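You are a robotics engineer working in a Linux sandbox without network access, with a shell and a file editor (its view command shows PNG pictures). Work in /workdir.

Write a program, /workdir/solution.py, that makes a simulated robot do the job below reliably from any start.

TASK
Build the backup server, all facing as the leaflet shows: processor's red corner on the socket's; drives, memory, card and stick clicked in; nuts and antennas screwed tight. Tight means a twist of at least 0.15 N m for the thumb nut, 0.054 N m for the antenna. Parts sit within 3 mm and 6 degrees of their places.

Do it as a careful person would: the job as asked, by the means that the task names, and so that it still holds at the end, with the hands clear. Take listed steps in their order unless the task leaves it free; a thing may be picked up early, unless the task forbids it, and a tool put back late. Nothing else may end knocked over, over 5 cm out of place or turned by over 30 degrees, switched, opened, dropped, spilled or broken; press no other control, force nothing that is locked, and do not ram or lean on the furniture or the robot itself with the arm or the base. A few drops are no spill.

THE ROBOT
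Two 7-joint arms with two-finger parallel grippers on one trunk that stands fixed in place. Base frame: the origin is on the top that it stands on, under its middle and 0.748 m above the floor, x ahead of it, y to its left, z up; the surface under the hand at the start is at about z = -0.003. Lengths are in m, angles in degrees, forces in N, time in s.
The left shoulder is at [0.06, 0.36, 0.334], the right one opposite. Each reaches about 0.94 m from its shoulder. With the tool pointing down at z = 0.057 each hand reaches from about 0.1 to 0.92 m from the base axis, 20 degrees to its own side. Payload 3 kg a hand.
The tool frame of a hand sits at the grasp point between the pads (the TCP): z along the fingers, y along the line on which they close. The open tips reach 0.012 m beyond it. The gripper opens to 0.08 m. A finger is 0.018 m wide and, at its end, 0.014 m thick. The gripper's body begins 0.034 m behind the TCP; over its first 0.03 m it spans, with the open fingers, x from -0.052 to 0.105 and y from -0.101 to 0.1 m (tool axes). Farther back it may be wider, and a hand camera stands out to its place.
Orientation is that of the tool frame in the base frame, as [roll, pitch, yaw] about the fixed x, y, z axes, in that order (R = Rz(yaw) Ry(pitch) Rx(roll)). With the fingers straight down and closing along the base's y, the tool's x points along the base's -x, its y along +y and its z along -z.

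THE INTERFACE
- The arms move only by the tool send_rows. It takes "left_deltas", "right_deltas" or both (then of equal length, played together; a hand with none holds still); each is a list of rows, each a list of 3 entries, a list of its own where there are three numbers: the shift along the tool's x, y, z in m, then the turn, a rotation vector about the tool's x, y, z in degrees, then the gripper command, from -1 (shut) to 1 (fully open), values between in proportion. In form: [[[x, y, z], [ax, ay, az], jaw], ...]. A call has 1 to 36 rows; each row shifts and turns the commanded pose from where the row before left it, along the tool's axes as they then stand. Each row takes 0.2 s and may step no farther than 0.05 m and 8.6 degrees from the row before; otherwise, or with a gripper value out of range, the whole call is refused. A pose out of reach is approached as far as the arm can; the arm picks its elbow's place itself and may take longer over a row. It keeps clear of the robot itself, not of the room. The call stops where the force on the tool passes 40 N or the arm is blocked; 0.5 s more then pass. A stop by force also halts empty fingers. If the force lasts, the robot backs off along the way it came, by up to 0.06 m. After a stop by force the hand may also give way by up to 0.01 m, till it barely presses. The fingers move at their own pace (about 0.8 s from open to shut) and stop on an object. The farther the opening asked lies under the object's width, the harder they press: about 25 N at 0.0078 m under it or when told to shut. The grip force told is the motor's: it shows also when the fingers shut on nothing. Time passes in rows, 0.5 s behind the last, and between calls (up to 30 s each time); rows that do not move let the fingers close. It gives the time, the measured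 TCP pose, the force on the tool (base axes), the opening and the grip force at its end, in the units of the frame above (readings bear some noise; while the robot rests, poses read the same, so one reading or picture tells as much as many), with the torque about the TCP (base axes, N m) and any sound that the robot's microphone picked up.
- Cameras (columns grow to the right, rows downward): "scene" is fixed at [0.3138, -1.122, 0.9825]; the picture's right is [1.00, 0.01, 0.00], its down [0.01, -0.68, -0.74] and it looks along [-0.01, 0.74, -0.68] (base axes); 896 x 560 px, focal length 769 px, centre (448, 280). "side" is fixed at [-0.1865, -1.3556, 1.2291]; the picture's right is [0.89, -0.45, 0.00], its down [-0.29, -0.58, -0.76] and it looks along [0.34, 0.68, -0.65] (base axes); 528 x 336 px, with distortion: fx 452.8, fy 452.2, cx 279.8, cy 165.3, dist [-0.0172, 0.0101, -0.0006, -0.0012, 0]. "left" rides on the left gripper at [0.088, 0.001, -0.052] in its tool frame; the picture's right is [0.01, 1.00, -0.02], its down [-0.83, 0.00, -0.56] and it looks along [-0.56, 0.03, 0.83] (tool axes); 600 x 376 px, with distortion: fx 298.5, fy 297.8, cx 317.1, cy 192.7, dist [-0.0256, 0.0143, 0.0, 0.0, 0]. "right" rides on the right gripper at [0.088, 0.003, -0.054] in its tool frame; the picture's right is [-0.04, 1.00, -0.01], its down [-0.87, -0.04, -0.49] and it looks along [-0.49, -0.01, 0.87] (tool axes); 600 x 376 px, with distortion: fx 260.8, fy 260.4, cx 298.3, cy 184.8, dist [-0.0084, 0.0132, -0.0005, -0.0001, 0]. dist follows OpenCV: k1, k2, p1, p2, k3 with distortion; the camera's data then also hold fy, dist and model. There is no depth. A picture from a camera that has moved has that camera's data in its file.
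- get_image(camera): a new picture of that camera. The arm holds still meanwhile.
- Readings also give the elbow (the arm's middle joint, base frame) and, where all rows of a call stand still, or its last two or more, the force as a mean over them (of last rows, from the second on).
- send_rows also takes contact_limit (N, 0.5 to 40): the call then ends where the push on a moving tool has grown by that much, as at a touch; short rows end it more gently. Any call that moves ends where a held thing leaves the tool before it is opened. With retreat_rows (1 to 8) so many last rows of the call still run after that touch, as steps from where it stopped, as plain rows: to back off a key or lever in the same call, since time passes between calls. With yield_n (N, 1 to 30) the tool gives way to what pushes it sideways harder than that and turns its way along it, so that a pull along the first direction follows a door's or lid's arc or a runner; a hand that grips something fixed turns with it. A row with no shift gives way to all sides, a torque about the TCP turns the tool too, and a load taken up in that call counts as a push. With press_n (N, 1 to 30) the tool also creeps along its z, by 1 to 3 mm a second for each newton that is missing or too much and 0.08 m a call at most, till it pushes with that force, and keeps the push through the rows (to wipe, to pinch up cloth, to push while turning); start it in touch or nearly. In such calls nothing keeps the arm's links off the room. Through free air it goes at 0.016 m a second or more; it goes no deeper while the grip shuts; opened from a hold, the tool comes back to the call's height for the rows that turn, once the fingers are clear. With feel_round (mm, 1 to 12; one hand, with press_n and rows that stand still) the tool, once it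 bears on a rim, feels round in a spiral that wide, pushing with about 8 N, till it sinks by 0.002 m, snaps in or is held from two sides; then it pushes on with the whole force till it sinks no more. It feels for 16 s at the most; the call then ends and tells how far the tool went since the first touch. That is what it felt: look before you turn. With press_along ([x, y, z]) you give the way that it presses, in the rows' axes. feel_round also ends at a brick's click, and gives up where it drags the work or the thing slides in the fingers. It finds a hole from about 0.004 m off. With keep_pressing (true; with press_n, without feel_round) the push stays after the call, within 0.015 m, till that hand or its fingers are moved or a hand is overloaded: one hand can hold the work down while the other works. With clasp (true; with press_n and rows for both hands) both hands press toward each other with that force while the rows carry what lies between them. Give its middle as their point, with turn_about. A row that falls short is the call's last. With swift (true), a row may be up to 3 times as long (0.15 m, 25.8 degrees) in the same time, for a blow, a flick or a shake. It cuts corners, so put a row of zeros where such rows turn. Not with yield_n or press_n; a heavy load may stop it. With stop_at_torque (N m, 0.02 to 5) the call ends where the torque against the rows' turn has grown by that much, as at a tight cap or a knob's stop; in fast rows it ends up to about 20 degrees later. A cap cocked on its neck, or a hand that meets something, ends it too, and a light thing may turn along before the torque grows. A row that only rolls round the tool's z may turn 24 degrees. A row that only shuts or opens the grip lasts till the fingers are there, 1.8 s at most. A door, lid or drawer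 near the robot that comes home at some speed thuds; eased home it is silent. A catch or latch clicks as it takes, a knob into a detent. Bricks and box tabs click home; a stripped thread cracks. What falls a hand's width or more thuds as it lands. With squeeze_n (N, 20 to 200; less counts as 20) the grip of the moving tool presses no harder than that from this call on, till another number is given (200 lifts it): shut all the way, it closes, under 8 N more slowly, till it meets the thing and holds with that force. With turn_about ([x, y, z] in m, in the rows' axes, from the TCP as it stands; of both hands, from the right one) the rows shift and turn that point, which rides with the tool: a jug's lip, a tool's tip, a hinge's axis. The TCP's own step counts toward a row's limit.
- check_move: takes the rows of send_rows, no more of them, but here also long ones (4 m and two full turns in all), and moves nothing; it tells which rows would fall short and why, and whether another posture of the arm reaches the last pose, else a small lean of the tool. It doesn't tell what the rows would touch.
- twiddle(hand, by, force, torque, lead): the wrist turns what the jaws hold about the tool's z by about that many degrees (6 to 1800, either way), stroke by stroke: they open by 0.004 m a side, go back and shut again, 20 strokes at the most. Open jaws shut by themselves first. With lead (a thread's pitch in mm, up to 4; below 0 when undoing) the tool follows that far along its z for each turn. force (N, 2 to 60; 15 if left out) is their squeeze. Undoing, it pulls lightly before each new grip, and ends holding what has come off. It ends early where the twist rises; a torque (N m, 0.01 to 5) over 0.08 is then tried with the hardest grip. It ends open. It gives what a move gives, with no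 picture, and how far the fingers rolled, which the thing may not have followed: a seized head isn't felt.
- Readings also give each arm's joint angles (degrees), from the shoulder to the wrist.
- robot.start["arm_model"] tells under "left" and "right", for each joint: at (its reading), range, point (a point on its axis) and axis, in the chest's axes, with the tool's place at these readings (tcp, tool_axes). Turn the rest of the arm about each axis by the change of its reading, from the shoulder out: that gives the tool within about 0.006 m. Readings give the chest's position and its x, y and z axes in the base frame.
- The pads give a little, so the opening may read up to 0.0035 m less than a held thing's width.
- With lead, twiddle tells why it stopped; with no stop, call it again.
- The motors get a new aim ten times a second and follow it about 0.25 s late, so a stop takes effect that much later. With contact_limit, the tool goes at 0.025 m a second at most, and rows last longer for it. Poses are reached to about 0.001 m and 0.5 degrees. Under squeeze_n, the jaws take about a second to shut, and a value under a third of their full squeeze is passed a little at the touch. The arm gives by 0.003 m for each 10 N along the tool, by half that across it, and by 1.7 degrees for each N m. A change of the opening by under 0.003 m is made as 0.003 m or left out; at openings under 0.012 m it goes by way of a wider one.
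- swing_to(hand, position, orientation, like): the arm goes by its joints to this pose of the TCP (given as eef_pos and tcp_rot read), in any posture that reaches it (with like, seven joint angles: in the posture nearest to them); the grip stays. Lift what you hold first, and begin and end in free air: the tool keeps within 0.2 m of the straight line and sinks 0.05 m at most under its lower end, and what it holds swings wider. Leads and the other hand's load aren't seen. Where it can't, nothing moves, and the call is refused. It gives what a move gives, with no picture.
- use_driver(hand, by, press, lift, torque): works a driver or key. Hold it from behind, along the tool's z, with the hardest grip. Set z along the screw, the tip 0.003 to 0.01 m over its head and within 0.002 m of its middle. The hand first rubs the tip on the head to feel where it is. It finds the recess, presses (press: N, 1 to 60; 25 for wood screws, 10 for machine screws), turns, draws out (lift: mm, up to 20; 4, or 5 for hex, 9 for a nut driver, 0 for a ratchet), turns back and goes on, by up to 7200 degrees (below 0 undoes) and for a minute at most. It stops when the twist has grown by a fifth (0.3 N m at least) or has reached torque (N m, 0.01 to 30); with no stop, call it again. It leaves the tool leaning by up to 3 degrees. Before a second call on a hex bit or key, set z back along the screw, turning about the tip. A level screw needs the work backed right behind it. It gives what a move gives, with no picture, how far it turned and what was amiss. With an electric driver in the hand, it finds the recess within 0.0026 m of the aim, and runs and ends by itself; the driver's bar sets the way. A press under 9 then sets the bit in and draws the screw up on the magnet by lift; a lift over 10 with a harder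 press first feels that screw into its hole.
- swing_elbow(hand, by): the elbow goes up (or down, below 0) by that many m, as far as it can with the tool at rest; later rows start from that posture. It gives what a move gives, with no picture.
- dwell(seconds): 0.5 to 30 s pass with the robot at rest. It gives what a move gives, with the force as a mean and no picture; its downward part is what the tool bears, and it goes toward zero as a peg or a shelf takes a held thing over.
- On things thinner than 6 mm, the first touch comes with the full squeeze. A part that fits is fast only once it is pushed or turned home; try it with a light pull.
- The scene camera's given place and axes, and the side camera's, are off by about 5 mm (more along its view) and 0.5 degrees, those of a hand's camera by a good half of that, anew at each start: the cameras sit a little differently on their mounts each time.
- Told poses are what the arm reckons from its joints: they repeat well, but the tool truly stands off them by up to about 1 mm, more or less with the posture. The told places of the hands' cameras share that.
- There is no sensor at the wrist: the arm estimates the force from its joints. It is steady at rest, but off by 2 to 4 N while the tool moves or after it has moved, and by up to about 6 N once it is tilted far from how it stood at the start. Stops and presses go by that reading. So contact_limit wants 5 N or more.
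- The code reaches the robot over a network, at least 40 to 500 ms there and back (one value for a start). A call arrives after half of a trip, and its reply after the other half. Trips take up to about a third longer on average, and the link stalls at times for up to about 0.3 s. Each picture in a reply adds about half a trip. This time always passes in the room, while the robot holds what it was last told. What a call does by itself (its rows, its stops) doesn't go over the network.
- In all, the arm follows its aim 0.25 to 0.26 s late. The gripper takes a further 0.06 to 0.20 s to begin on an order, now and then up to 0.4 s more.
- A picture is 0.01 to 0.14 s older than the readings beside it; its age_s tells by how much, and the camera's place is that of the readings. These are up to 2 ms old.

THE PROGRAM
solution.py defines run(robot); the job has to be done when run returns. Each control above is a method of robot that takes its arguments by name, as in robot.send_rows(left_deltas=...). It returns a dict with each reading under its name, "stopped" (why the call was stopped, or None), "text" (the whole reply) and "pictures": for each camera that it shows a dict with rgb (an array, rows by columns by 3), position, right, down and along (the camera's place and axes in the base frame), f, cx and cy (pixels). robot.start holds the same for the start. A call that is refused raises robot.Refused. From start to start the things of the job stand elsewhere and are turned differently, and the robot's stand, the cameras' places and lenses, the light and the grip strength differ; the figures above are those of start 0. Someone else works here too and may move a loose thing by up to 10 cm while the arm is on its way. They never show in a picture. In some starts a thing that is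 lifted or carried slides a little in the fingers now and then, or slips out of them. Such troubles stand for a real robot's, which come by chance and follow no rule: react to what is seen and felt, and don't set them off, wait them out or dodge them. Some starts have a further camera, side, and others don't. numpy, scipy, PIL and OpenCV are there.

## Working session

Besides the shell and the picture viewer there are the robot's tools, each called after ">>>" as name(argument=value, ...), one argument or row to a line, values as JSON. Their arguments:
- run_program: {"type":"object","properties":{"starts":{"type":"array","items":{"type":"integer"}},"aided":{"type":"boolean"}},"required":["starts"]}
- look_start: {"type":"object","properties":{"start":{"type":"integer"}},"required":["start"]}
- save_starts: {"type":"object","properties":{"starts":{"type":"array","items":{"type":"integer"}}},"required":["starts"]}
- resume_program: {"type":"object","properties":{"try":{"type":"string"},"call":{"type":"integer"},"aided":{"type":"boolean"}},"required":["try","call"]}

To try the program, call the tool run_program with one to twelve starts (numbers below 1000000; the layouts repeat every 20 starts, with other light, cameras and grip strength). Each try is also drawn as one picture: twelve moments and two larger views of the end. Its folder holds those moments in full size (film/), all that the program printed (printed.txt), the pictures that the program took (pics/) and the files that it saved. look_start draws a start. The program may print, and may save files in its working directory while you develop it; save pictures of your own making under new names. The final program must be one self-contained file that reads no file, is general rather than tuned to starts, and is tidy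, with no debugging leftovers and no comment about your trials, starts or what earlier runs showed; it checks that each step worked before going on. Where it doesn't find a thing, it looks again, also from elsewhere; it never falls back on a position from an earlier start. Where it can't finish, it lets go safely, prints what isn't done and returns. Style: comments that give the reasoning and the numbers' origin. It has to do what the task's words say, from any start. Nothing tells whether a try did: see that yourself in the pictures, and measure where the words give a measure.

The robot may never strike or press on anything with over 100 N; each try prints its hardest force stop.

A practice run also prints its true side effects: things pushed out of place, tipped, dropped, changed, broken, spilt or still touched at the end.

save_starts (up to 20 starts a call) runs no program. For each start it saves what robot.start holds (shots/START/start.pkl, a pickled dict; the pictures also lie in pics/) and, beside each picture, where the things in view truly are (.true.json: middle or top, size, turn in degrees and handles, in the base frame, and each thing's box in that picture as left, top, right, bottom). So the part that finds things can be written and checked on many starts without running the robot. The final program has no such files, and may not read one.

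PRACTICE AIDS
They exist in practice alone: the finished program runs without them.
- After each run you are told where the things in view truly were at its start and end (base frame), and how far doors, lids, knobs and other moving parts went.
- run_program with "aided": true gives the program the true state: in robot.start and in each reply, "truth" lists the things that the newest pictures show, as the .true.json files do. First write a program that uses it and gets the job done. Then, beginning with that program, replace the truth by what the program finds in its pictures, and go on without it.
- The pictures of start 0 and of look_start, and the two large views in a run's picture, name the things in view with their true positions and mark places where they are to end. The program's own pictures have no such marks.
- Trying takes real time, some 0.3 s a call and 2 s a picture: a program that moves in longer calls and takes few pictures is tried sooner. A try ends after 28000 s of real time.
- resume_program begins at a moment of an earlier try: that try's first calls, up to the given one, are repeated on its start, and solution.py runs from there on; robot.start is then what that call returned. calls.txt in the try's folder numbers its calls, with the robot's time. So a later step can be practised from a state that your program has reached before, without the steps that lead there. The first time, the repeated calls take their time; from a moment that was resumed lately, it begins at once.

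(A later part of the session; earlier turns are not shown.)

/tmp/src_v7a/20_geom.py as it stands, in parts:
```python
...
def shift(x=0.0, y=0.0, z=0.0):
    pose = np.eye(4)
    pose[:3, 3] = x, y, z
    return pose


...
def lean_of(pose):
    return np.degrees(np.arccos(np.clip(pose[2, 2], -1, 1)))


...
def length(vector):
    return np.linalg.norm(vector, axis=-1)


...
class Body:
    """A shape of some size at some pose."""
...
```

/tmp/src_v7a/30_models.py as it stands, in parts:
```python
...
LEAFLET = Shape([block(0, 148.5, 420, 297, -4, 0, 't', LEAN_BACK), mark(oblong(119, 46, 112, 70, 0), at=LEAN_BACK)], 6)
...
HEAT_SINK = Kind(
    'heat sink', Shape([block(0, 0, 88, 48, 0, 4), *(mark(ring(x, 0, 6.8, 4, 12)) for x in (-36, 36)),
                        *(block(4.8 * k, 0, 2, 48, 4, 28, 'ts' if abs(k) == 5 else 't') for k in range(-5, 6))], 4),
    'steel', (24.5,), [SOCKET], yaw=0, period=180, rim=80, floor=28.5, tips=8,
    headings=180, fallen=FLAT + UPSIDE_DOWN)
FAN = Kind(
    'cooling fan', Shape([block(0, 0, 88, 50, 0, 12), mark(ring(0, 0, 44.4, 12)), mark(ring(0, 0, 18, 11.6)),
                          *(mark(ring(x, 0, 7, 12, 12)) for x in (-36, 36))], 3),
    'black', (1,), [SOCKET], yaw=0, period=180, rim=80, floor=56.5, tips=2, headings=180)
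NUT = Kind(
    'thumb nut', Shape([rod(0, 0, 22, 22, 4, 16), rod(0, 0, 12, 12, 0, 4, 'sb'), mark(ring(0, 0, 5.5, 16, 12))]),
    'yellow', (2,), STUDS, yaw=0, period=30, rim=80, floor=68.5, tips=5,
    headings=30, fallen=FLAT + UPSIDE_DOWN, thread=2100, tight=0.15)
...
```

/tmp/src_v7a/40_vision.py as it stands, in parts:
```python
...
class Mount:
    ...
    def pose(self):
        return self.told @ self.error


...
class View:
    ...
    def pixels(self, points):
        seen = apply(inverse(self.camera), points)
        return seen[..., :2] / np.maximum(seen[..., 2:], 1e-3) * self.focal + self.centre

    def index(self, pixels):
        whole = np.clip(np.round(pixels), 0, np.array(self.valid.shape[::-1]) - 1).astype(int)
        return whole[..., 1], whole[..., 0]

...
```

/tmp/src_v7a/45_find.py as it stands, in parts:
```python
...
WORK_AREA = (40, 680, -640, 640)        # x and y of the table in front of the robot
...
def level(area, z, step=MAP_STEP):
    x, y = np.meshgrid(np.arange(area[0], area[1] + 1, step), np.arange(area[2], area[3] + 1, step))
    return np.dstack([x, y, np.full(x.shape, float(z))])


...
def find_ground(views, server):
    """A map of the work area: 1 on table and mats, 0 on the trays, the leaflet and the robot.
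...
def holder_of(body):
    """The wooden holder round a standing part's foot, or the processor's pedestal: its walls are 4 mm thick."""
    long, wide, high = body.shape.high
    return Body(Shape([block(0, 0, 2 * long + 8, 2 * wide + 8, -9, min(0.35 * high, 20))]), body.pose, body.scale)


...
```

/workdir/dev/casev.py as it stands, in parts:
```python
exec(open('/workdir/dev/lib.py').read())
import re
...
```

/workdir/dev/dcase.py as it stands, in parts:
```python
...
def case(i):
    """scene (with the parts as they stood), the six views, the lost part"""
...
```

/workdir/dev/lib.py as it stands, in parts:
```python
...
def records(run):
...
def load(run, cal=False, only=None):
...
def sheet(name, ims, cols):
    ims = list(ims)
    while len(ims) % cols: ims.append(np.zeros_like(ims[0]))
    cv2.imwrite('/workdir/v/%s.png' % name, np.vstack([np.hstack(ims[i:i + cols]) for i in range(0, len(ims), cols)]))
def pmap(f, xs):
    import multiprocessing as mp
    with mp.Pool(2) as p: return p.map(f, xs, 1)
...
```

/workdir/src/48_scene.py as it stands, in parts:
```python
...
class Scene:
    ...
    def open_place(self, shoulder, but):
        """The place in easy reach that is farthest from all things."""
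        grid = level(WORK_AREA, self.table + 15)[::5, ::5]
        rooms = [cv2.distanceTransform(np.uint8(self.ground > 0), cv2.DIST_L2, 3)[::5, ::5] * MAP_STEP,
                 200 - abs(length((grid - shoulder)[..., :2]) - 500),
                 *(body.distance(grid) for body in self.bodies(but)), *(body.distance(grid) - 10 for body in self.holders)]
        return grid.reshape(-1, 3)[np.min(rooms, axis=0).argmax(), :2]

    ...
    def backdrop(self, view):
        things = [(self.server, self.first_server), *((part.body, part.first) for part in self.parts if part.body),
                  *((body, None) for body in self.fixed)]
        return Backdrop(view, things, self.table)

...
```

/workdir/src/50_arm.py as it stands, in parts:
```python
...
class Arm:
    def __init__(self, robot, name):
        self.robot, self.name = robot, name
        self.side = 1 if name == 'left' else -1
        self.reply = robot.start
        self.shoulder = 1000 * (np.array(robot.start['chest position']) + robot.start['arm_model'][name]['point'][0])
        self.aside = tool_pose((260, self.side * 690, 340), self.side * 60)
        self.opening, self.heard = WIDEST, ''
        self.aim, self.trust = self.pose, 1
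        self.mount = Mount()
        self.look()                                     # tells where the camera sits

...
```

```bash
cd /workdir && cat dev/lib.py dev/rec.py dev/log.py | cut -c1-220
```

```text
import glob, pickle, sys, time, os
os.environ['OPENBLAS_NUM_THREADS']='1'
for f in sorted(glob.glob('/workdir/src/*.py')): exec(compile(open(f).read(), f, 'exec'))
cv2.setNumThreads(1)
np.set_printoptions(precision=2, suppress=True, linewidth=200)
def records(run):
    f = open(run + '/rec.pk', 'rb'); out = []
    while True:
        try: out.append(pickle.load(f))
        except Exception: break
    files = [p for p in sorted(glob.glob(run + '/pics/*.png'), key=lambda p: int(p.split('/')[-1].split('_')[0])) if not p.split('/')[-1].startswith('000')]; k = 0
    for name, kw, rep in out:
        if isinstance(rep, dict):
            for c, p in rep['pictures'].items():
                if name == 'start': p['file'] = run + '/pics/000_%s.png' % c
                elif k < len(files): p['file'] = files[k]; assert c in files[k], (c, files[k]); k += 1
    return out
def load(run, cal=False, only=None):
    mounts = {'left': Mount(), 'right': Mount()}; views = []; truth = {}
    if cal:
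        P, S, M = pickle.load(open(run + '/cal.pk', 'rb'))[:3]; load.server = Body(SERVER, P, S)
        for h in M: mounts[h].error = M[h]
    for n, (name, kw, rep) in enumerate(r for r in records(run) if isinstance(r[2], dict)):
        if not isinstance(rep, dict): continue
        if 'left_eef_pos' in rep: st = rep
        for t in rep.get('truth') or []:
            if 'centre' in t and not any(k[0] == t['name'] and length(np.subtract(k[1], t['centre'])) < .004 for k in truth): truth[t['name'], tuple(t['centre'])] = t
        for h, p in rep['pictures'].items():
            if h in mounts and 'file' in p and (only is None or n in only or len(mounts[h].readings) < 12):
                T = shift(*np.array(st[h + '_eef_pos']) * 1000); T[:3, :3] = Rotation.from_euler('xyz', st[h + '_tcp_rot'], degrees=True).as_matrix()
                v = View({**p, 'rgb': cv2.imread(p['file'])[:, :, ::-1]}, mounts[h], T, st[h + '_gripper_width'] * 1000); v.hand = h; v.file = p['file']; v.truth = rep.get('truth'); v.state = st; v.n = n; views.append(v)
    return [v for v in views if only is None or v.n in only], mounts, list(truth.values())
def survey_run(s): return [r for r in glob.glob('/workdir/runs/00[789]_start%d' % s)][0]
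def draw(view, bodies, sc=2, crop=None, others=(), gamma=0.6):
    im = cv2.resize((255 * (view.rgb[:, :, ::-1] / 255) ** gamma).astype(np.uint8), None, fx=sc, fy=sc, interpolation=cv2.INTER_CUBIC)
    for b in bodies:
        for u in view.pixels(b.world(b.shape.points[view.outline(b, [o for o in list(bodies) + list(others) if o is not b])])):
            cv2.circle(im, tuple(np.round(((u + 0.5) * sc - 0.5) * 16).astype(int).tolist()), 10, (255, 0, 255), -1, cv2.LINE_AA, 4)
    if crop: im = cv2.getRectSubPix(im, crop, tuple(np.clip(np.round(view.pixels(bodies[0].middle) * sc), 0, np.array(im.shape[1::-1]) - 1)))
    return np.ascontiguousarray(im[::-1, ::-1])
def sheet(name, ims, cols):
    ims = list(ims)
    while len(ims) % cols: ims.append(np.zeros_like(ims[0]))
    cv2.imwrite('/workdir/v/%s.png' % name, np.vstack([np.hstack(ims[i:i + cols]) for i in range(0, len(ims), cols)]))
def pmap(f, xs):
    import multiprocessing as mp
    with mp.Pool(2) as p: return p.map(f, xs, 1)
def true_parts(T, S):
    out = []
    for t in T:
        for k in LEAFLET_ORDER:
            if k.name == t['name'] and t['tilt'] < 20:
                out.append((k, Body(k.shape, shift(t['centre'][0] * 1e3, t['centre'][1] * 1e3, t['foot_top_z'][0] * 1e3) @ turn(z=t['yaw'] + k.yaw), S)))
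    return out
def six(T): return np.r_[T[:3, 3], rotvec(T)].round(1)
def log(*a, quiet=False): print(*a)
def true_error(*a): return ''

import pickle as _pk, time as _time
class Recorder:
    def __init__(self, robot):
        self._r = robot; self.Refused = robot.Refused; self.start = robot.start; self._f = open('rec.pk', 'wb'); self.n = 0; self.t = 0; self.truth = robot.start.get('truth')
        self._save('start', {}, robot.start)
    def _save(self, name, kw, rep):
        if isinstance(rep, dict): rep = {**rep, 'pictures': {c: {k: v for k, v in p.items() if k != 'rgb'} for c, p in rep.get('pictures', {}).items()}}
        _pk.dump((name, kw, rep), self._f); self._f.flush()
    def __getattr__(self, name):
        def f(**kw):
            try: rep = getattr(self._r, name)(**kw)
            except self._r.Refused as e:
                self._save(name, kw, 'REFUSED ' + str(e)); raise
            self._save(name, kw, rep); self.n += 1; self.t = rep.get('time', self.t)
            if rep.get('truth'): self.truth = rep['truth']
            return rep
        return f

np.set_printoptions(precision=2, suppress=True, linewidth=200)
def start_log(robot):
    global REC, LOG
    REC = Recorder(robot); LOG = open('log.txt', 'w'); return REC
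def log(*a, quiet=False):
    print('%s%d' % ('~' * bool(quiet), REC.n), *a, file=LOG, flush=True)
def six(T): return np.r_[T[:3, 3], rotvec(T)].round(1)
def dump_cal(job): _pk.dump((job.scene.server.pose, job.scene.server.scale, {a.name: a.mount.error for a in job.arms}, {a.name: a.mount.white for a in job.arms}), open('cal.pk', 'wb'))
def true_error(part, body=None):
    body = body or part.body
    t = min([t for t in REC.truth or [] if t['name'] == part.kind.name], key=lambda t: length(np.array(t['centre']) * 1e3 - body.middle), default=None)
    true_error.size = length(np.array(t['centre']) * 1e3 - body.middle) if t else 0
    if t: return '%s y%d t%d' % (((np.array(t['centre']) * 1e3 - body.middle) @ body.pose[:3, :3]).round(1), 0 if part.kind.tight else round(wrap(t['yaw'] + part.kind.yaw - yaw_of(body.pose), part.kind.period)), t['tilt'
def show(job, name):
    a = job.grip.arm; r = a.reply
    log("  " + name, six(job.off_seat())[:3], (r['stopped'] or '').split('): ')[-1][:40], r.get('heard') or '', r.get('fingers rolled') or '', quiet=name == "twiddle" and not r["stopped"])
class TimeUp(BaseException): pass
CAP = 3000
_log = log
def log(*a, quiet=False):
    _log(*a, quiet=quiet)
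    if REC.t > CAP: raise TimeUp()
_run = run
def run(robot):
    try: _run(robot)
    except TimeUp: print('TIME UP'); _log('TIME UP')
    _log('END %ds' % REC.t)
SEEN = {}
def note_truth(job):
    T = REC.truth or []; srv = [t for t in T if t['name'] == 'backup server']
    if not srv or job.scene.server is None: return
    S = srv[0]['size'][0] / .28; B = shift(srv[0]['centre'][0] * 1e3, srv[0]['centre'][1] * 1e3, srv[0]['foot_top_z'][0] * 1e3) @ turn(z=srv[0]['yaw'])
    for k in LEAFLET_ORDER:
        for i, place in enumerate(k.places):
            for t in T:
                if t['name'] == k.name:
                    off = apply(inverse(B), np.array(t['centre']) * 1e3) - np.r_[place, k.floor + k.shape.middle[2]] * S
                    if length(off) < 13: SEEN[k.name, i] = off, 0 if k.tight else wrap(t['yaw'] - srv[0]['yaw'], k.period), 0 if k is CELL else t['tilt']
_look = Job.look
def look_(job, arm):
    v = _look(job, arm); note_truth(job); return v
Job.look = look_
_build = Job.build
def build_(job):
    _build(job)
    if REC.truth:
        x, y = job.scene.server.middle[:2]; job.sweep(job.working, (x - 40, x + 60), (y - 70, y + 70))
        bad = [(k.name, i, *([s[0].round(1).tolist(), round(s[1]), s[2]] if s else ['missing'])) for k in LEAFLET_ORDER for i in range(len(k.places)) for s in [SEEN.get((k.name, i))] if not s or length(s[0]) > 2.6 or abs
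        _log('VERDICT', bad or 'good')
Job.build = build_
def dump_case(job, part, views, area):
    P = lambda b: b and b.pose; sc = job.scene
    _pk.dump(dict(n=REC.n, part=sc.parts.index(part), pics=[v.n for v in views], area=area, server=sc.server.pose, fixed=sc.fixed[-1].pose, first_pics=[b.view.n for b in sc.first_backdrops],
                  parts=[(P(p.first), P(p.body), p.seat, p.last_seen, p.home) for p in sc.parts]), open('cases.pk', 'ab'))
_alook = Arm.look
def alook_(arm):
    v = _alook(arm); v.n = REC.n; return v
Arm.look = alook_
```

```bash
cd /workdir && cat src/45_find.py; ls runs/038_start151 runs/038_start151/film
```

```text
# ---------------------------------------------------------------------------------------------
# Finding things
# ---------------------------------------------------------------------------------------------

WORK_AREA = (40, 680, -640, 640)        # x and y of the table in front of the robot
LIKELY, SURE = 0.32, 0.55               # shares of an outline: clutter bears out a quarter of any
MAP_STEP = 2                            # about a pixel and a half in the survey


def level(area, z, step=MAP_STEP):
    x, y = np.meshgrid(np.arange(area[0], area[1] + 1, step), np.arange(area[2], area[3] + 1, step))
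    return np.dstack([x, y, np.full(x.shape, float(z))])


def area_round(point, reach):
    return point[0] - reach, point[0] + reach, point[1] - reach, point[1] + reach


def read_map(values, area, points):
    return sample(values, (points[..., :2] - area[::2]) / MAP_STEP, cv2.INTER_LINEAR)


def turned_pattern(pattern, yaw):
    middle = (len(pattern) - 1) / 2
    return cv2.warpAffine(np.float32(pattern), cv2.getRotationMatrix2D((middle, middle), -yaw, 1), pattern.shape)


def overlay(views, grid, colour):
    """How much of the colour the pictures agree on at the grid's points, and where two or more see."""
    pixels = [view.pixels(grid) for view in views]
    valid = np.array([view.valid[view.index(at)] for view, at in zip(views, pixels)])
    tints = np.array([view.tint(at, colour) for view, at in zip(views, pixels)])
    count = np.float32(np.maximum(valid.sum(0), 1))
    mean = (valid * tints).sum(0) / count
    return mean - 0.7 * np.sqrt((valid * (tints - mean) ** 2).sum(0) / count), count > 1


def find_server(views):
    """The server, to some 4 mm: the bare green of its board is looked for in a map from above."""
    grid = level((0, 640, -440, 440), PRINT_TOP - 4, 4)
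    green = np.float32(ramp(overlay(views, grid, 'green')[0], -0.1, 0.4))
    points, sky, tried = level((-180, 180) * 2, 0, 4).reshape(-1, 3), 1e4 * UP, []
    for scale in (0.93, 0.97, 1.01, 1.05):
        under, over = (SERVER.hides(points / scale + (PRINT_TOP + up) * UP, sky).reshape(91, 91) for up in (-1, 1))
        for yaw in range(0, 360, 2):
            match = cv2.matchTemplate(green, turned_pattern(under & ~over, yaw), cv2.TM_CCOEFF_NORMED)
            _, score, _, (column, row) = cv2.minMaxLoc(match)
            tried.append((score, *grid[row + 45, column + 45, :2], yaw, scale))
    _, x, y, yaw, scale = max(tried)
    return Body(SERVER, shift(x, y, -4) @ turn(z=yaw), scale)


def find_leaflet(views, table):
    """The leaflet, which the hands must keep clear of, by the two dark pictures in its lowest row."""
    strip = level((-400, 400, 4, 96), 0, 4)
    x, y, _ = np.moveaxis(level((-200, 200, 4, 96), 0, 4), 2, 0)
    dark = np.float32((abs(x - 119) < 56) & (abs(y - 46) < 35) | (abs(x + 42) / 60 + abs(y - 50) / 36 < 1))
    tried = []
    for ahead, yaw in itertools.product(range(400, 680, 10), range(-20, 21, 5)):
        pose = shift(ahead, 0, table) @ turn(z=yaw)
        match = cv2.matchTemplate(overlay(views, apply(pose @ LEAN_BACK, strip), 'black')[0], dark, cv2.TM_CCOEFF_NORMED)
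        tried.append((match.max(), pose @ shift(y=200 - 4 * match.argmax())))
    return fit(Body(LEAFLET, max(tried, key=lambda pair: pair[0])[1]), views, leeway(6, 2, 0, 3))[0]


def balance(server, views):
    """Take the tops of the memory slots as each camera's white."""
    spots = server.world([(x + dx, y + dy, MEMORY.rim + 0.2)
                          for x, y in MEMORY_SLOTS for dx in range(-30, 31, 10) for dy in (-4, 4)])
    for mount in {view.mount for view in views}:
        colours = [view.rgb[view.index(view.pixels(spots[view.sees(spots, [server])]))]
                   for view in views if view.mount is mount]
        mount.white = np.median(np.vstack(colours + [mount.white]), axis=0)


def find_ground(views, server):
    """A map of the work area: 1 on table and mats, 0 on the trays, the leaflet and the robot.

    Table and mats are pale and warm. Patches of that under 20 mm do not count, and holes in it under
    140 mm are what stands there. It fades out at its border, where a tray's rim could pass for a part.
    """
    grid = level(WORK_AREA, server.pose[2, 3] + MAT / 2)
    warm, seen = overlay(views, grid, 'warm')
    usual = np.median(warm[seen])
    bare = seen & (warm > min(0.35 * usual, 0.25)) & (warm < usual + 1.3) | (Body(TRAY, server.pose, 1.1).distance(grid) < 10)
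    small, large = (cv2.getStructuringElement(cv2.MORPH_ELLIPSE, (size // MAP_STEP + 1,) * 2) for size in (20, 140))
    _, patches = cv2.connectedComponents(cv2.morphologyEx(np.uint8(bare), cv2.MORPH_OPEN, small))
    wide = (patches > 0) & (np.bincount(patches.flat)[patches] * MAP_STEP ** 2 > 120 ** 2)
    ground = cv2.morphologyEx(np.pad(np.uint8(wide), 40), cv2.MORPH_CLOSE, large)
    return ramp(cv2.distanceTransform(ground, cv2.DIST_L2, 3)[40:-40, 40:-40] * MAP_STEP, 5, 30)


def guesses(body, colour, depths, views, area, weight):
    """Likely places of the body (shifted level and turned about the vertical), with their contrast.

    A point on the body has its colour from all sides; a point in the air beside it only from some.
    So the pictures are laid over each other in planes some `depths` under its top, and these maps
    are searched for its cross-sections. They have to stand out to both sides, as no mere edge does.
    """
    top, reach = body.corners[:, 2].max(), length(body.corners[:, :2]).max()
    places, half = level(area, 0), MAP_STEP * int(reach / MAP_STEP + 6)
    yaws = np.arange(0, 180, np.degrees(1.5 * MAP_STEP / reach))
    match = np.zeros((len(yaws), 2, *places.shape[:2]), np.float32)
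    for depth in depths:
        agreed, seen = overlay(views, level(area, top - depth), colour)
        weight = weight * cv2.erode(np.uint8(seen), np.ones((7, 7)))
        around = level((-half, half) * 2, top - depth)
        outside = body.distance(around) / MAP_STEP
        inner, rim = ramp(outside, 0.5, -0.5), (outside > 1) & (outside < 4)
        for j, side in enumerate((rim & (around[..., 1] >= 0), rim & (around[..., 1] <= 0))):
            for i, yaw in enumerate(yaws):
                match[i, j] += cv2.filter2D(agreed, -1, turned_pattern(inner / inner.sum() - side / side.sum(), yaw))
    match = match.min(1) * np.float32(weight / len(depths))
    peaks, found = match.max(0), []
    for i, j in np.argwhere((peaks == cv2.dilate(peaks, np.ones((9, 9)))) & (peaks > 0.15)):
        pose = shift(*places[i, j]) @ turn(z=yaws[match[:, i, j].argmax()])
        on, off = (read_map(agreed, area, apply(pose, around[None, zone]))
                   for zone in (inner > 0.9 * inner.max(), (outside > 2.5) & (outside < 5.5)))
        contrast = min(peaks[i, j], on.mean() - np.percentile(off, 88))
        if contrast > 0.08:
            found.append((body.at(pose @ body.pose), contrast))
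    return found


def resting(kind, scale, attitude, z):
    """A part in that attitude, lengthwise along x, with its middle over the origin and its lowest point at z."""
    long, wide, _ = np.ptp(apply(attitude, kind.shape.corners), axis=0)
    body = Body(kind.shape, turn(z=90 * (wide > long + 1)) @ attitude, scale)
    return body.at(shift(*-body.middle[:2], z - body.bottom) @ body.pose)


def holder_of(body):
    """The wooden holder round a standing part's foot, or the processor's pedestal: its walls are 4 mm thick."""
    long, wide, high = body.shape.high
    return Body(Shape([block(0, 0, 2 * long + 8, 2 * wide + 8, -9, min(0.35 * high, 20))]), body.pose, body.scale)


def stands_in(body, holder):
    return length((body.middle - holder.middle)[:2]) < 8 and abs(body.pose[2, 2]) > 0.95


def stands_free(body, others, margin=-1):
    """Whether the body is neither in nor under another."""
    return not any(body.gap(other) < margin or other.hides(body.middle[None], 1e4 * UP)[0] for other in others)


def redder(body, spots, normal, views, others):
    """For each picture of a face: a weight for how well it shows, and how much redder the first spots are."""
    for view in views:
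        weight = min(280 * unit(view.eye - body.middle) @ body.pose[:3, :3] @ normal / length(view.eye - body.middle), 1)
        if weight > 0.15:
            red, plain = (view.tint(view.pixels(points[None]), 'red')[0, view.sees(points, [body, *others])]
                          for points in map(body.world, spots))
            if len(red) and len(plain):
                yield weight, np.median(red) - np.median(plain)


def front_shown(kind, body, views, others):
    """The pictures' votes on whether the red corner, chip or label is where the body has it: above 0 if so.

    A near picture from straight ahead gives some 0.3 either way, one from aside or afar less.
    """
    normal, halfway = (UP, 0.25) if kind is PROCESSOR else (FRONT[:3, 2], 0.6)
    return sum(weight * np.clip(more - halfway, -0.4, 0.4) for weight, more in redder(body, kind.front, normal, views, others))


def seems_reversed(kind, body, views, others):
    """Whether the contacts, plug or label show at the other end. A drive's plain back says nothing."""
    votes = 0.0
    for side in (-1, 1):
        spots = [lattice(kind.shape.high[0] * np.linspace(-0.5, 0.5, 5), side * (kind.shape.high[1] + 0.3), height)
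                 for height in kind.ends]
        votes += sum(weight * more for weight, more in redder(body, spots, (0, side, 0), views, others) if abs(more) > 0.3)
    seems_reversed.note = round(float(votes), 2) #dev
    return votes < 0


def likenesses(kind, body, end_for_end=False):
    """The body in each of its turns that leave its outline as it is."""
    middle = shift(*kind.shape.middle[2] * body.scale * UP)
    return [body.at(body.pose @ middle @ turn(y=180 * end_for_end) @ turn(z=angle) @ inverse(middle))
            for angle in range(0, 360, 90 if kind is PROCESSOR else min(kind.period, 180))]


def faced(kind, body, views, others, fallen=False):
    """The body turned so that it faces as the pictures show it. Only what has fallen can be the other way up."""
    in_doubt = bool(kind.ends) and (fallen or lean_of(body.pose) > 20)
    turned = likenesses(kind, body, in_doubt and seems_reversed(kind, body, views, others))
    if kind.front: faced.note = [round(float(front_shown(kind, one, views, others)), 2) for one in turned] #dev
    return max(turned, key=lambda one: front_shown(kind, one, views, others)) if kind.front else turned[0]

runs/038_start151:
cal.pk
calls.txt
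cases.pk
film
film.png
log.txt
pics
printed.txt
rec.pk
solution.py

runs/038_start151/film:
00_0s.png
01_53s.png
02_163s.png
03_282s.png
04_480s.png
05_750s.png
06_1139s.png
07_1402s.png
08_1732s.png
09_2134s.png
10_2926s.png
11_3305s.png
```

View /workdir/runs/038_start151/film/08_1732s.png

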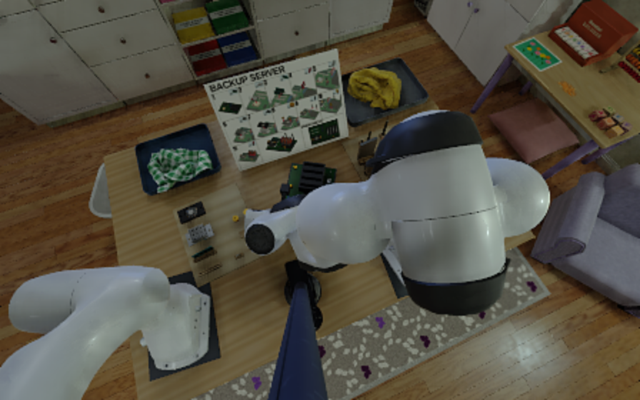

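```bash
cd /workdir && cat > dev/case.py <<'E'
exec(open('/workdir/dev/lib.py').read())
def cases(run):
    f = open('/workdir/runs/%s/cases.pk' % run, 'rb'); out = []
    while True:
        try: out.append(pickle.load(f))
        except Exception: break
    return out
def scene_of(run, case, firsts=True):
    d = '/workdir/runs/' + run
    views, mounts, _ = load(d, True, set(case['pics']) | set(case['first_pics']))
    W = pickle.load(open(d + '/cal.pk', 'rb'))[3]
    for h in W: mounts[h].white = W[h]
    by = {v.n: v for v in views}
    st = records(d)[0][2]
    sc = Scene([1000 * (np.array(st['chest position']) + st['arm_model'][h]['point'][0]) for h in ('left', 'right')])
    sc.first_server = load.server; S = load.server.scale; sc.server = load.server.at(case['server']); sc.table = load.server.pose[2, 3]
    sc.fixed.append(Body(LEAFLET, case['fixed']))
    fv = [by[n] for n in case['first_pics']]
    sc.first_views = fv
    sc.ground = find_ground([v for v in fv][:18], sc.first_server)
    for p, (first, body, seat, last, home) in zip(sc.parts, case['parts']):
        B = lambda P: None if P is None else Body(p.kind.shape, P, S)
        p.first, p.body, p.seat, p.last_seen, p.home = B(first), B(body), seat, last, home
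        if p.first and p.kind not in (HEAT_SINK, FAN, NUT) and lean_of(p.first.pose) < 20: sc.holders.append(holder_of(p.first))
    if firsts:
        now = [(p.body, p.seat) for p in sc.parts]; srv = sc.server
        for p in sc.parts: p.body = p.first
        sc.server = sc.first_server
        sc.first_backdrops = [sc.backdrop(v) for v in fv]
        sc.server = srv
        for p, (b, s) in zip(sc.parts, now): p.body = b
    return sc, sc.parts[case['part']], [by[n] for n in case['pics']]
def mosaic(views, z, area=WORK_AREA, step=2):
    g = level(area, z, step); tot = 0; cnt = 0; L = []
    for v in views:
        at = v.index(v.pixels(g)); ok = v.valid[at]
        L.append(np.where(ok[..., None], v.rgb[at], np.nan))
    import warnings; warnings.simplefilter('ignore')
    return np.nan_to_num(np.nanmedian(L, axis=0))
E
cat > /tmp/a.py <<'E'
exec(open('/workdir/dev/case.py').read())
def one(run):
    c = cases(run); sc, part, views = scene_of(run, c[0], False)
    im = (255 * (mosaic(sc.first_views[:18], sc.table) / 255) ** .6).astype(np.uint8)[:, :, ::-1].copy()
    cs, _ = cv2.findContours(np.uint8(sc.ground > 0), cv2.RETR_LIST, cv2.CHAIN_APPROX_NONE); cv2.drawContours(im, cs, -1, (0, 0, 255), 1)
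    for b in sc.fixed[1:3]:
        p = sc.open_place(b.pose[:3, 3], part); print(run, p)
        cv2.circle(im, (int((p[1] + 640) / 2), int((p[0] - 40) / 2)), 6, (255, 0, 255), 2)
    return im[::-1, ::-1]
sheet('a', pmap(one, ['038_start%d' % s for s in (151, 142, 144, 145)]), 2)
E
python3 /tmp/a.py
```

```text
038_start142 [460. 520.]
038_start142 [ 420. -530.]
038_start145 [480. 490.]
038_start145 [ 410. -190.]
```

```bash
cd /workdir && sed -i 's/(int((p\[1\] + 640) \/ 2), int((p\[0\] - 40) \/ 2))/(int((p[0] - 40) \/ 2), int((p[1] + 640) \/ 2))/; s/return im\[::-1, ::-1\]/return np.ascontiguousarray(im.transpose(1,0,2)[::-1, ::-1])/; s/print(run, p)/print(run, p, flush=True)/' /tmp/a.py && python3 /tmp/a.py
```

```text
038_start151 [430. 530.]
038_start151 [ 440. -540.]
038_start142 [460. 520.]
038_start142 [ 420. -530.]
038_start144 [430. 530.]
038_start144 [ 430. -530.]
038_start145 [480. 490.]
038_start145 [ 410. -190.]
```

View /workdir/v/a.png

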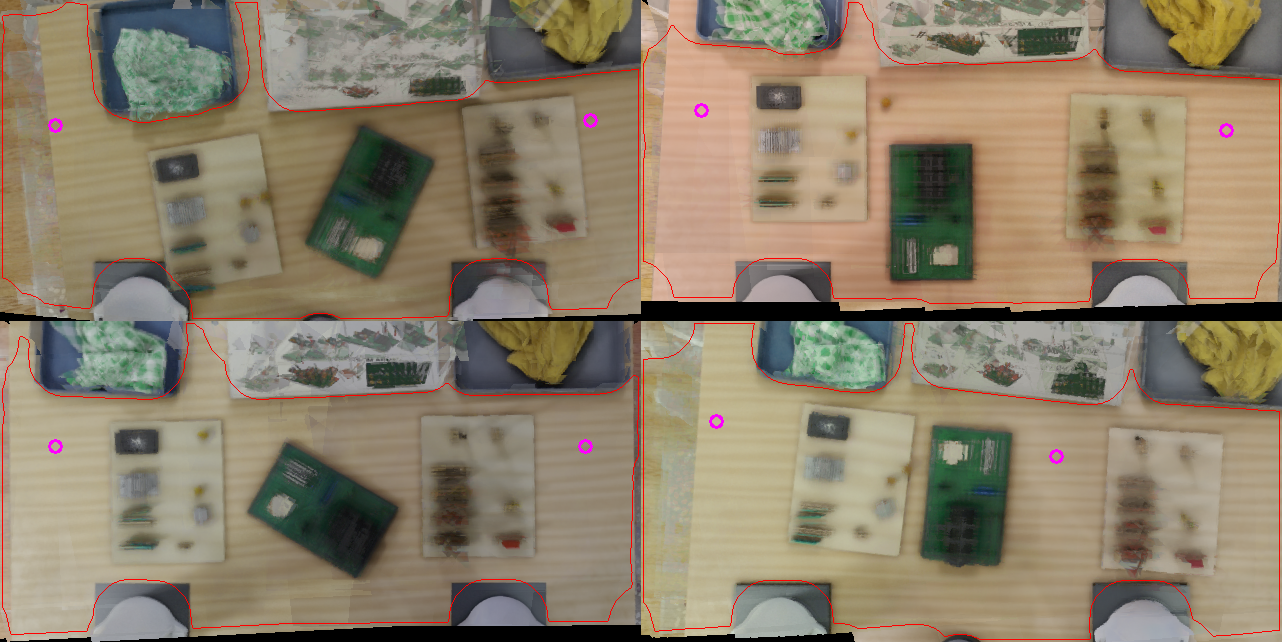

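```bash
cd /workdir && cat > dev/at.py <<'E'
exec(open('/workdir/dev/lib.py').read())
for a in sys.argv[2:]:
    s, n0, n1 = a.split(':')
    R = [r for r in records('/workdir/runs/%s_start%s' % (sys.argv[1], s)) if isinstance(r[2], dict)]
    print('==', s)
    for n in range(int(n0), int(n1) + 1):
        name, kw, r = R[n]
        if 'left_eef_pos' not in r: continue
        h = kw.get('hand') or kw.get('camera') or ('left' if 'left_deltas' in kw else 'right')
        T = shift(*np.array(r[h + '_eef_pos']) * 1e3); T[:3, :3] = Rotation.from_euler('xyz', r[h + '_tcp_rot'], degrees=True).as_matrix()
        rows = kw.get(h + '_deltas', [])
        print(n, name[:6], h[0], len(rows), 'max %.0f' % max([1e3 * length(np.array(x[0])) for x in rows] + [0]), T[:3, 3].round(), 'z', T[:3, 2].round(2), 'x', T[:3, 0].round(2), 'w %.1f' % (1e3 * r[h + '_gripper_width']), np.round(r[h + '_force']), np.round(r[h + '_joint angles']).astype(int), (r.get('stopped') or '')[:16], (r.get('stopped') or '').split('stop)')[-1][:130])
E
python3 dev/at.py 038 151:865:868 147:1116:1121 158:1556:1560 142:1028:1033 | sed 's/  */ /g'; grep -n "PALM\|CAMERA =\|FINGER =\|HOLDER_TOP\|TRUNK\|COLUMN" src/30_models.py
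```

```text
== 151
865 send_r r 5 max 1 [216. -9. 57.] z [ 0.45 -0.21 -0.87] x [ 0.78 -0.37 0.5 ] w 2.0 [ 1. -2. 6.] [-37 -32 120 154 -2 20 -67] 
866 send_r r 36 max 14 [ 390. -146. 258.] z [ 0.57 -0.03 -0.82] x [-0.11 -0.99 -0.04] w 2.0 [-2. 1. -2.] [ -3 -40 52 170 16 13 -50] 
867 send_r r 36 max 11 [ 436. -525. 259.] z [ 0.88 0.48 -0.06] x [-0.48 0.85 -0.2 ] w 2.0 [-2. 1. -1.] [ 20 -21 -72 160 90 64 -76] 
868 send_r r 15 max 19 [ 424. -555. 96.] z [0.87 0.49 0. ] x [-0.49 0.87 -0.01] w 2.0 [-2. 0. 0.] [ 68 -48 -132 146 74 58 -83] stopped in row 1 ; the commanded pose is now the measured one
== 147
1116 send_r r 6 max 8 [379. -29. 350.] z [ 0.02 0.8 -0.6 ] x [ 0.04 -0.6 -0.8 ] w 32.8 [ 0. -2. -2.] [ 4 -30 29 152 83 54 -111] 
1117 send_r r 5 max 4 [380. -18. 334.] z [ 0.02 0.8 -0.6 ] x [ 0.04 -0.6 -0.8 ] w 32.8 [-1. -2. -2.] [ 5 -27 31 151 85 51 -114] 
1118 send_r r 1 max 0 [380. -18. 335.] z [ 0.02 0.8 -0.6 ] x [ 0.04 -0.6 -0.8 ] w 17.8 [-1. -3. 0.] [ 5 -27 31 151 85 51 -114] 
1119 send_r l 1 max 0 [380. 3. 328.] z [ 0.03 -0.79 -0.61] x [1. 0.01 0.05] w 26.6 [ 2. 3. -4.] [ 60 -21 -16 151 75 30 -200] 
1120 send_r l 11 max 10 [376. 15. 337.] z [ 0.04 -0.78 -0.63] x [1. 0.01 0.05] w 27.7 [ 2. -1. -0.] [ 58 -25 -14 153 70 30 -195] stopped in row 5 (hand on the other arm); the commanded pose is now the measured one
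1121 send_r l 33 max 27 [381. 23. 339.] z [ 0.01 -0.76 -0.65] x [ 1. 0.05 -0.04] w 28.0 [ 1. -2. 1.] [ 55 -25 -14 152 64 33 -186] stopped in row 4 (hand on the other arm); the commanded pose is now the measured one
== 158
1556 send_r r 2 max 2 [399. -31. 357.] z [-0.36 0.62 -0.7 ] x [-0.35 0.6 0.72] w 79.9 [1. 0. 3.] [-18 -18 42 134 59 78 60] 
1557 send_r r 1 max 0 [399. -31. 357.] z [-0.36 0.62 -0.7 ] x [-0.35 0.6 0.72] w 67.7 [0. 0. 4.] [-18 -18 42 134 59 78 60] 
1558 send_r l 1 max 0 [381. 0. 329.] z [ 0.35 -0.62 -0.7 ] x [ 0.36 -0.61 0.71] w 75.4 [-2. 3. 2.] [ 76 -24 -26 160 17 -4 -210] 
1559 send_r l 11 max 10 [359. 34. 349.] z [ 0.31 -0.53 -0.79] x [ 0.4 -0.68 0.61] w 75.4 [-1. -0. 1.] [ 62 -34 -16 162 1 14 -195] stopped in row 7 (hand on the other arm); the commanded pose is now the measured one
1560 send_r l 36 max 21 [307. 661. 333.] z [ 0.03 -0.06 -1. ] x [-0.8 -0.6 0.01] w 75.4 [ 1. -2. 2.] [-33 -28 -17 145 -5 63 -9] 
== 142
1028 send_r l 1 max 0 [232. 18. 69.] z [-0. 0.18 -0.98] x [-0.01 0.98 0.18] w 4.2 [ 0. 13. 38.] [ 19 14 41 151 -30 30 -2] 
1029 send_r l 7 max 6 [231. 18. 100.] z [-0.01 0.17 -0.98] x [-0.01 0.98 0.17] w 4.2 [-1. 1. 0.] [ 15 7 47 153 -18 33 -11] 
1030 send_r l 4 max 19 [232. 18. 177.] z [-0. 0.18 -0.98] x [-0.01 0.98 0.18] w 4.2 [-1. 1. 1.] [ 16 -12 50 152 7 46 -30] 
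1032 send_r l 12 max 9 [232. 18. 69.] z [-0.01 0.18 -0.98] x [-0.01 0.98 0.18] w 4.2 [0. 1. 1.] [ 16 15 43 151 -31 31 -2] stopped in row 1 ; the commanded pose is now the measured one
1033 send_r l 1 max 0 [232. 18. 69.] z [-0.01 0.18 -0.98] x [-0.01 0.98 0.18] w 4.2 [0. 1. 0.] [ 16 15 43 151 -31 31 -2] 
56:HOLDER_TOP = 30                     # of the tallest holder on a mat
132:FINGER = Shape([block(0, 7, 18, 14, -6, TIP), Piece(oblong(0, 20, 21, 12, -22), oblong(0, 10, 18, 8, -6)),
134:PALM = Shape([Piece(oblong(0, 0, 62, 206, -105), oblong(0, 0, 38, 200, -34)), block(-36, 0, 34, 44, -82, -43.5),
136:CAMERA = Shape([block(0, 0, 28, 28, -26, 2), block(0, 45, 10, 62, -20, -8)])
137:COLUMN = Shape([rod(0, 0, 160, 160, -340, 60)])         # under a shoulder; the robot keeps the hands off it
139:TRUNK = Shape([rod(0, 0, 126, 126, 0, 90), block(-12, 0, 200, 66, 80, 118),
```

```bash
cd /workdir && sed -n 50,140p src/30_models.py; cat dev/dr.py
```

```text
TRAY = Shape(SERVER.pieces[:2])

# An A3 sheet that leans back by 30 degrees, with the dark view from above in its lowest row.
LEAN_BACK = turn(z=-90) @ turn(x=60)
LEAFLET = Shape([block(0, 148.5, 420, 297, -4, 0, 't', LEAN_BACK), mark(oblong(119, 46, 112, 70, 0), at=LEAN_BACK)], 6)
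MAT, PEDESTAL = 8.4, 17.6           # what the parts stand on, over the table
HOLDER_TOP = 30                     # of the tallest holder on a mat


@dataclass(eq=False)
class Kind:
    """A sort of part."""

    name: str
    shape: Shape
    colour: str             # by which it stands out ...
    depths: tuple           # ... this far under its top
    places: list            # of its seats on the server
    yaw: float              # on the server, as the leaflet shows it
    period: int             # the turn after which it looks the same
    rim: float              # the height of its bottom where it first meets its seat,
    floor: float            # and where it is home
    tips: float             # how far over its bottom the fingertips stay, clear of holder and seat
    headings: int           # the hand can take it at each multiple of this turn
    fallen: tuple = FLAT    # how else it may lie
    mouth: float = 4.5      # how far under the rim it sinks without force, at least
    clicks: bool = False
    thread: float = 0.0     # the degrees by which a screwed part runs down freely, at least
    tight: float = 0.0      # the twist in N m that the task asks of a screwed part
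    front: tuple = ()       # two sets of points that tell how it faces: the first is the redder one
    ends: tuple = ()        # two heights that tell which way up it is: its faces are redder at the first


PROCESSOR = Kind(
    'processor', Shape([block(0, 0, 37.5, 37.5, 0, 2, 'b'), block(0, 0, 34.8, 34.8, 2, 5.2, 'tb'),
                        mark([(-17, -17, 5.2), (-5, -17, 5.2), (-17, -5, 5.2)])]),
    'steel', (0.5,), [SOCKET], yaw=0, period=360, rim=26.5, floor=23, tips=0.4,
    headings=90, fallen=(), mouth=3.2, front=([(-13.5, -13.5, 5.8)], [(-4, -4, 5.8)]))
MEMORY = Kind(
    'memory module', Shape([block(0, 0, 68, 3, 0, 32), *(mark(oblong(x, 19.8, 12.2, 14.5, 1.6), at=face)
                                                         for x in (-24, -8, 8, 24) for face in (FRONT, BACK))], 3),
    'teal', (1.5,), MEMORY_SLOTS, yaw=0, period=180, rim=29, floor=21, tips=13,
    headings=90, mouth=2.3, clicks=True, ends=(2.5, 29.5))
CARD = Kind(
    'network card', Shape([block(0, 0, 54, 3, 0, 48), block(0, 27, 25.5, 23, 1.5, 4, 't', FRONT)]),
    'red', (3,), [CARD_SLOT], yaw=90, period=360, rim=29, floor=21, tips=27,
    headings=90, mouth=2.3, clicks=True, ends=(45.5, 2.5),
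    front=(lattice((-20, 20), -1.8, (24, 34, 43)), lattice((-7, 7), -4.3, (24, 33))))
CELL = Kind(
    'coin cell', Shape([rod(0, 10, 20, 20, -1.6, 1.6, at=FRONT)]),
    'steel', (1.5,), [CELL_SLOT], yaw=90, period=180, rim=28, floor=20.5, tips=10.5, headings=90)
HEAT_SINK = Kind(
    'heat sink', Shape([block(0, 0, 88, 48, 0, 4), *(mark(ring(x, 0, 6.8, 4, 12)) for x in (-36, 36)),
                        *(block(4.8 * k, 0, 2, 48, 4, 28, 'ts' if abs(k) == 5 else 't') for k in range(-5, 6))], 4),
    'steel', (24.5,), [SOCKET], yaw=0, period=180, rim=80, floor=28.5, tips=8,
    headings=180, fallen=FLAT + UPSIDE_DOWN)
FAN = Kind(
    'cooling fan', Shape([block(0, 0, 88, 50, 0, 12), mark(ring(0, 0, 44.4, 12)), mark(ring(0, 0, 18, 11.6)),
                          *(mark(ring(x, 0, 7, 12, 12)) for x in (-36, 36))], 3),
    'black', (1,), [SOCKET], yaw=0, period=180, rim=80, floor=56.5, tips=2, headings=180)
NUT = Kind(
    'thumb nut', Shape([rod(0, 0, 22, 22, 4, 16), rod(0, 0, 12, 12, 0, 4, 'sb'), mark(ring(0, 0, 5.5, 16, 12))]),
    'yellow', (2,), STUDS, yaw=0, period=30, rim=80, floor=68.5, tips=5,
    headings=30, fallen=FLAT + UPSIDE_DOWN, thread=2100, tight=0.15)
ANTENNA = Kind(
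    'antenna', Shape([rod(0, 0, 12, 8, 14, 100, 'ts'), rod(0, 0, 12, 12, 0, 14, 'sb')], 4),
    'black', (8, 60), POSTS, yaw=0, period=30, rim=39, floor=30.3, tips=78,
    headings=30, thread=760, tight=0.054)
STICK = Kind(
    'boot stick', Shape([block(0, 0, 17.2, 7.4, 13, 51.5), block(0, 0, 12, 4.5, 0, 13, 'sb')]),
    'yellow', (4,), [STICK_SLOT], yaw=0, period=180, rim=32, floor=21, tips=38,
    headings=90, fallen=FLAT + ON_EDGE, mouth=3.8, clicks=True, ends=(45, 6.5))
DRIVE = Kind(
    'hard drive', Shape([block(0, 0, 70, 9.5, 0, 100), mark(oblong(0, 68, 58, 48, 4.8), at=FRONT)], 3),
    'steel', (1,), BAYS, yaw=90, period=360, rim=56, floor=20.5, tips=80,
    headings=90, fallen=FLAT + ON_EDGE, clicks=True, ends=(64, 36),
    front=(lattice((-22, 0, 22), -5.1, (55, 80, 87)), lattice((-25, 0, 25), 0, 100.3)))
LEAFLET_ORDER = [PROCESSOR, MEMORY, CARD, CELL, HEAT_SINK, FAN, NUT, ANTENNA, STICK, DRIVE]
PLAINEST_FIRST = [FAN, HEAT_SINK, MEMORY, DRIVE, CARD, STICK, ANTENNA, PROCESSOR, NUT, CELL]

# The hand in the tool's frame (a finger from its pad outwards), and its camera in its own.
TIP = 12
FINGER = Shape([block(0, 7, 18, 14, -6, TIP), Piece(oblong(0, 20, 21, 12, -22), oblong(0, 10, 18, 8, -6)),
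                block(0, 20, 27, 28, -36, -24)])
PALM = Shape([Piece(oblong(0, 0, 62, 206, -105), oblong(0, 0, 38, 200, -34)), block(-36, 0, 34, 44, -82, -43.5),
              rod(0, 0, 96, 96, -270, -105), block(0, 0, 40, 190, -150, -105)])
CAMERA = Shape([block(0, 0, 28, 28, -26, 2), block(0, 45, 10, 62, -20, -8)])
COLUMN = Shape([rod(0, 0, 160, 160, -340, 60)])         # under a shoulder; the robot keeps the hands off it
# The trunk's foot, plate and pole, with the 8 mm at which the arms begin to swerve.
TRUNK = Shape([rod(0, 0, 126, 126, 0, 90), block(-12, 0, 200, 66, 80, 118),
               block(0, 0, 50, 50, 0, 500, at=shift(z=100) @ turn(y=-14))])
import sys,re
for run in sys.argv[1:]:
    print(run); cur=None; out=[]
    for l in open('/workdir/runs/%s/log.txt'%run,errors='replace'):
        m=re.match(r'~?(\d+) +(.*)',l)
        if not m: continue
        n,t=m.groups(); w=t.split()
        if t.startswith('DROP'): out.append([n+' '+t[5:t.index('[')].split()[-1]+':'])
        elif not out: continue
        elif t.startswith('TROUBLE') and '(test)' not in t: out[-1].append(n+'!'+' '.join(t.split('): ')[-1].replace('TROUBLE ','').split(';')[0].split()[:6][-2:]))
        elif t.startswith('found'):
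            e=re.search(r"'\[(.*?)\] y(\S+) t(\d+)",t); sc=([x for x in w if re.match(r'0\.\d+$',x)]+['0.0'])[0]+'S'*('SEAT' in t)
            out[-1].append('f'+sc[1:]+('' if not e else ('X' if sum(float(x)**2 for x in e.group(1).split())>100 else 't'+e.group(3))))
        elif t.startswith('offered'): out[-1].append('HO')
        elif t.startswith('entered'): out[-1].append('in')
        elif t.startswith('GIVEN'): out[-1].append('GIVEUP')
        elif t.startswith('MOVED'): out[-1].append('M')
        elif t.startswith('to table'): out[-1].append('T-' if 'None' in t else 'T')
        elif 'Traceback' in t or 'File' in t: out[-1].append('CRASH')
    for o in out:
        r=[]
        for x in o:
            k=x.split('!')[-1]
            if r and r[-1][0].split('!')[-1]==k: r[-1][1]+=1
            else: r.append([x,1])
        if len(r)>5 or r[-1][0]!='in': print(' ',' '.join(x+('*%d'%c if c>1 else '') for x,c in r)[:170])
```

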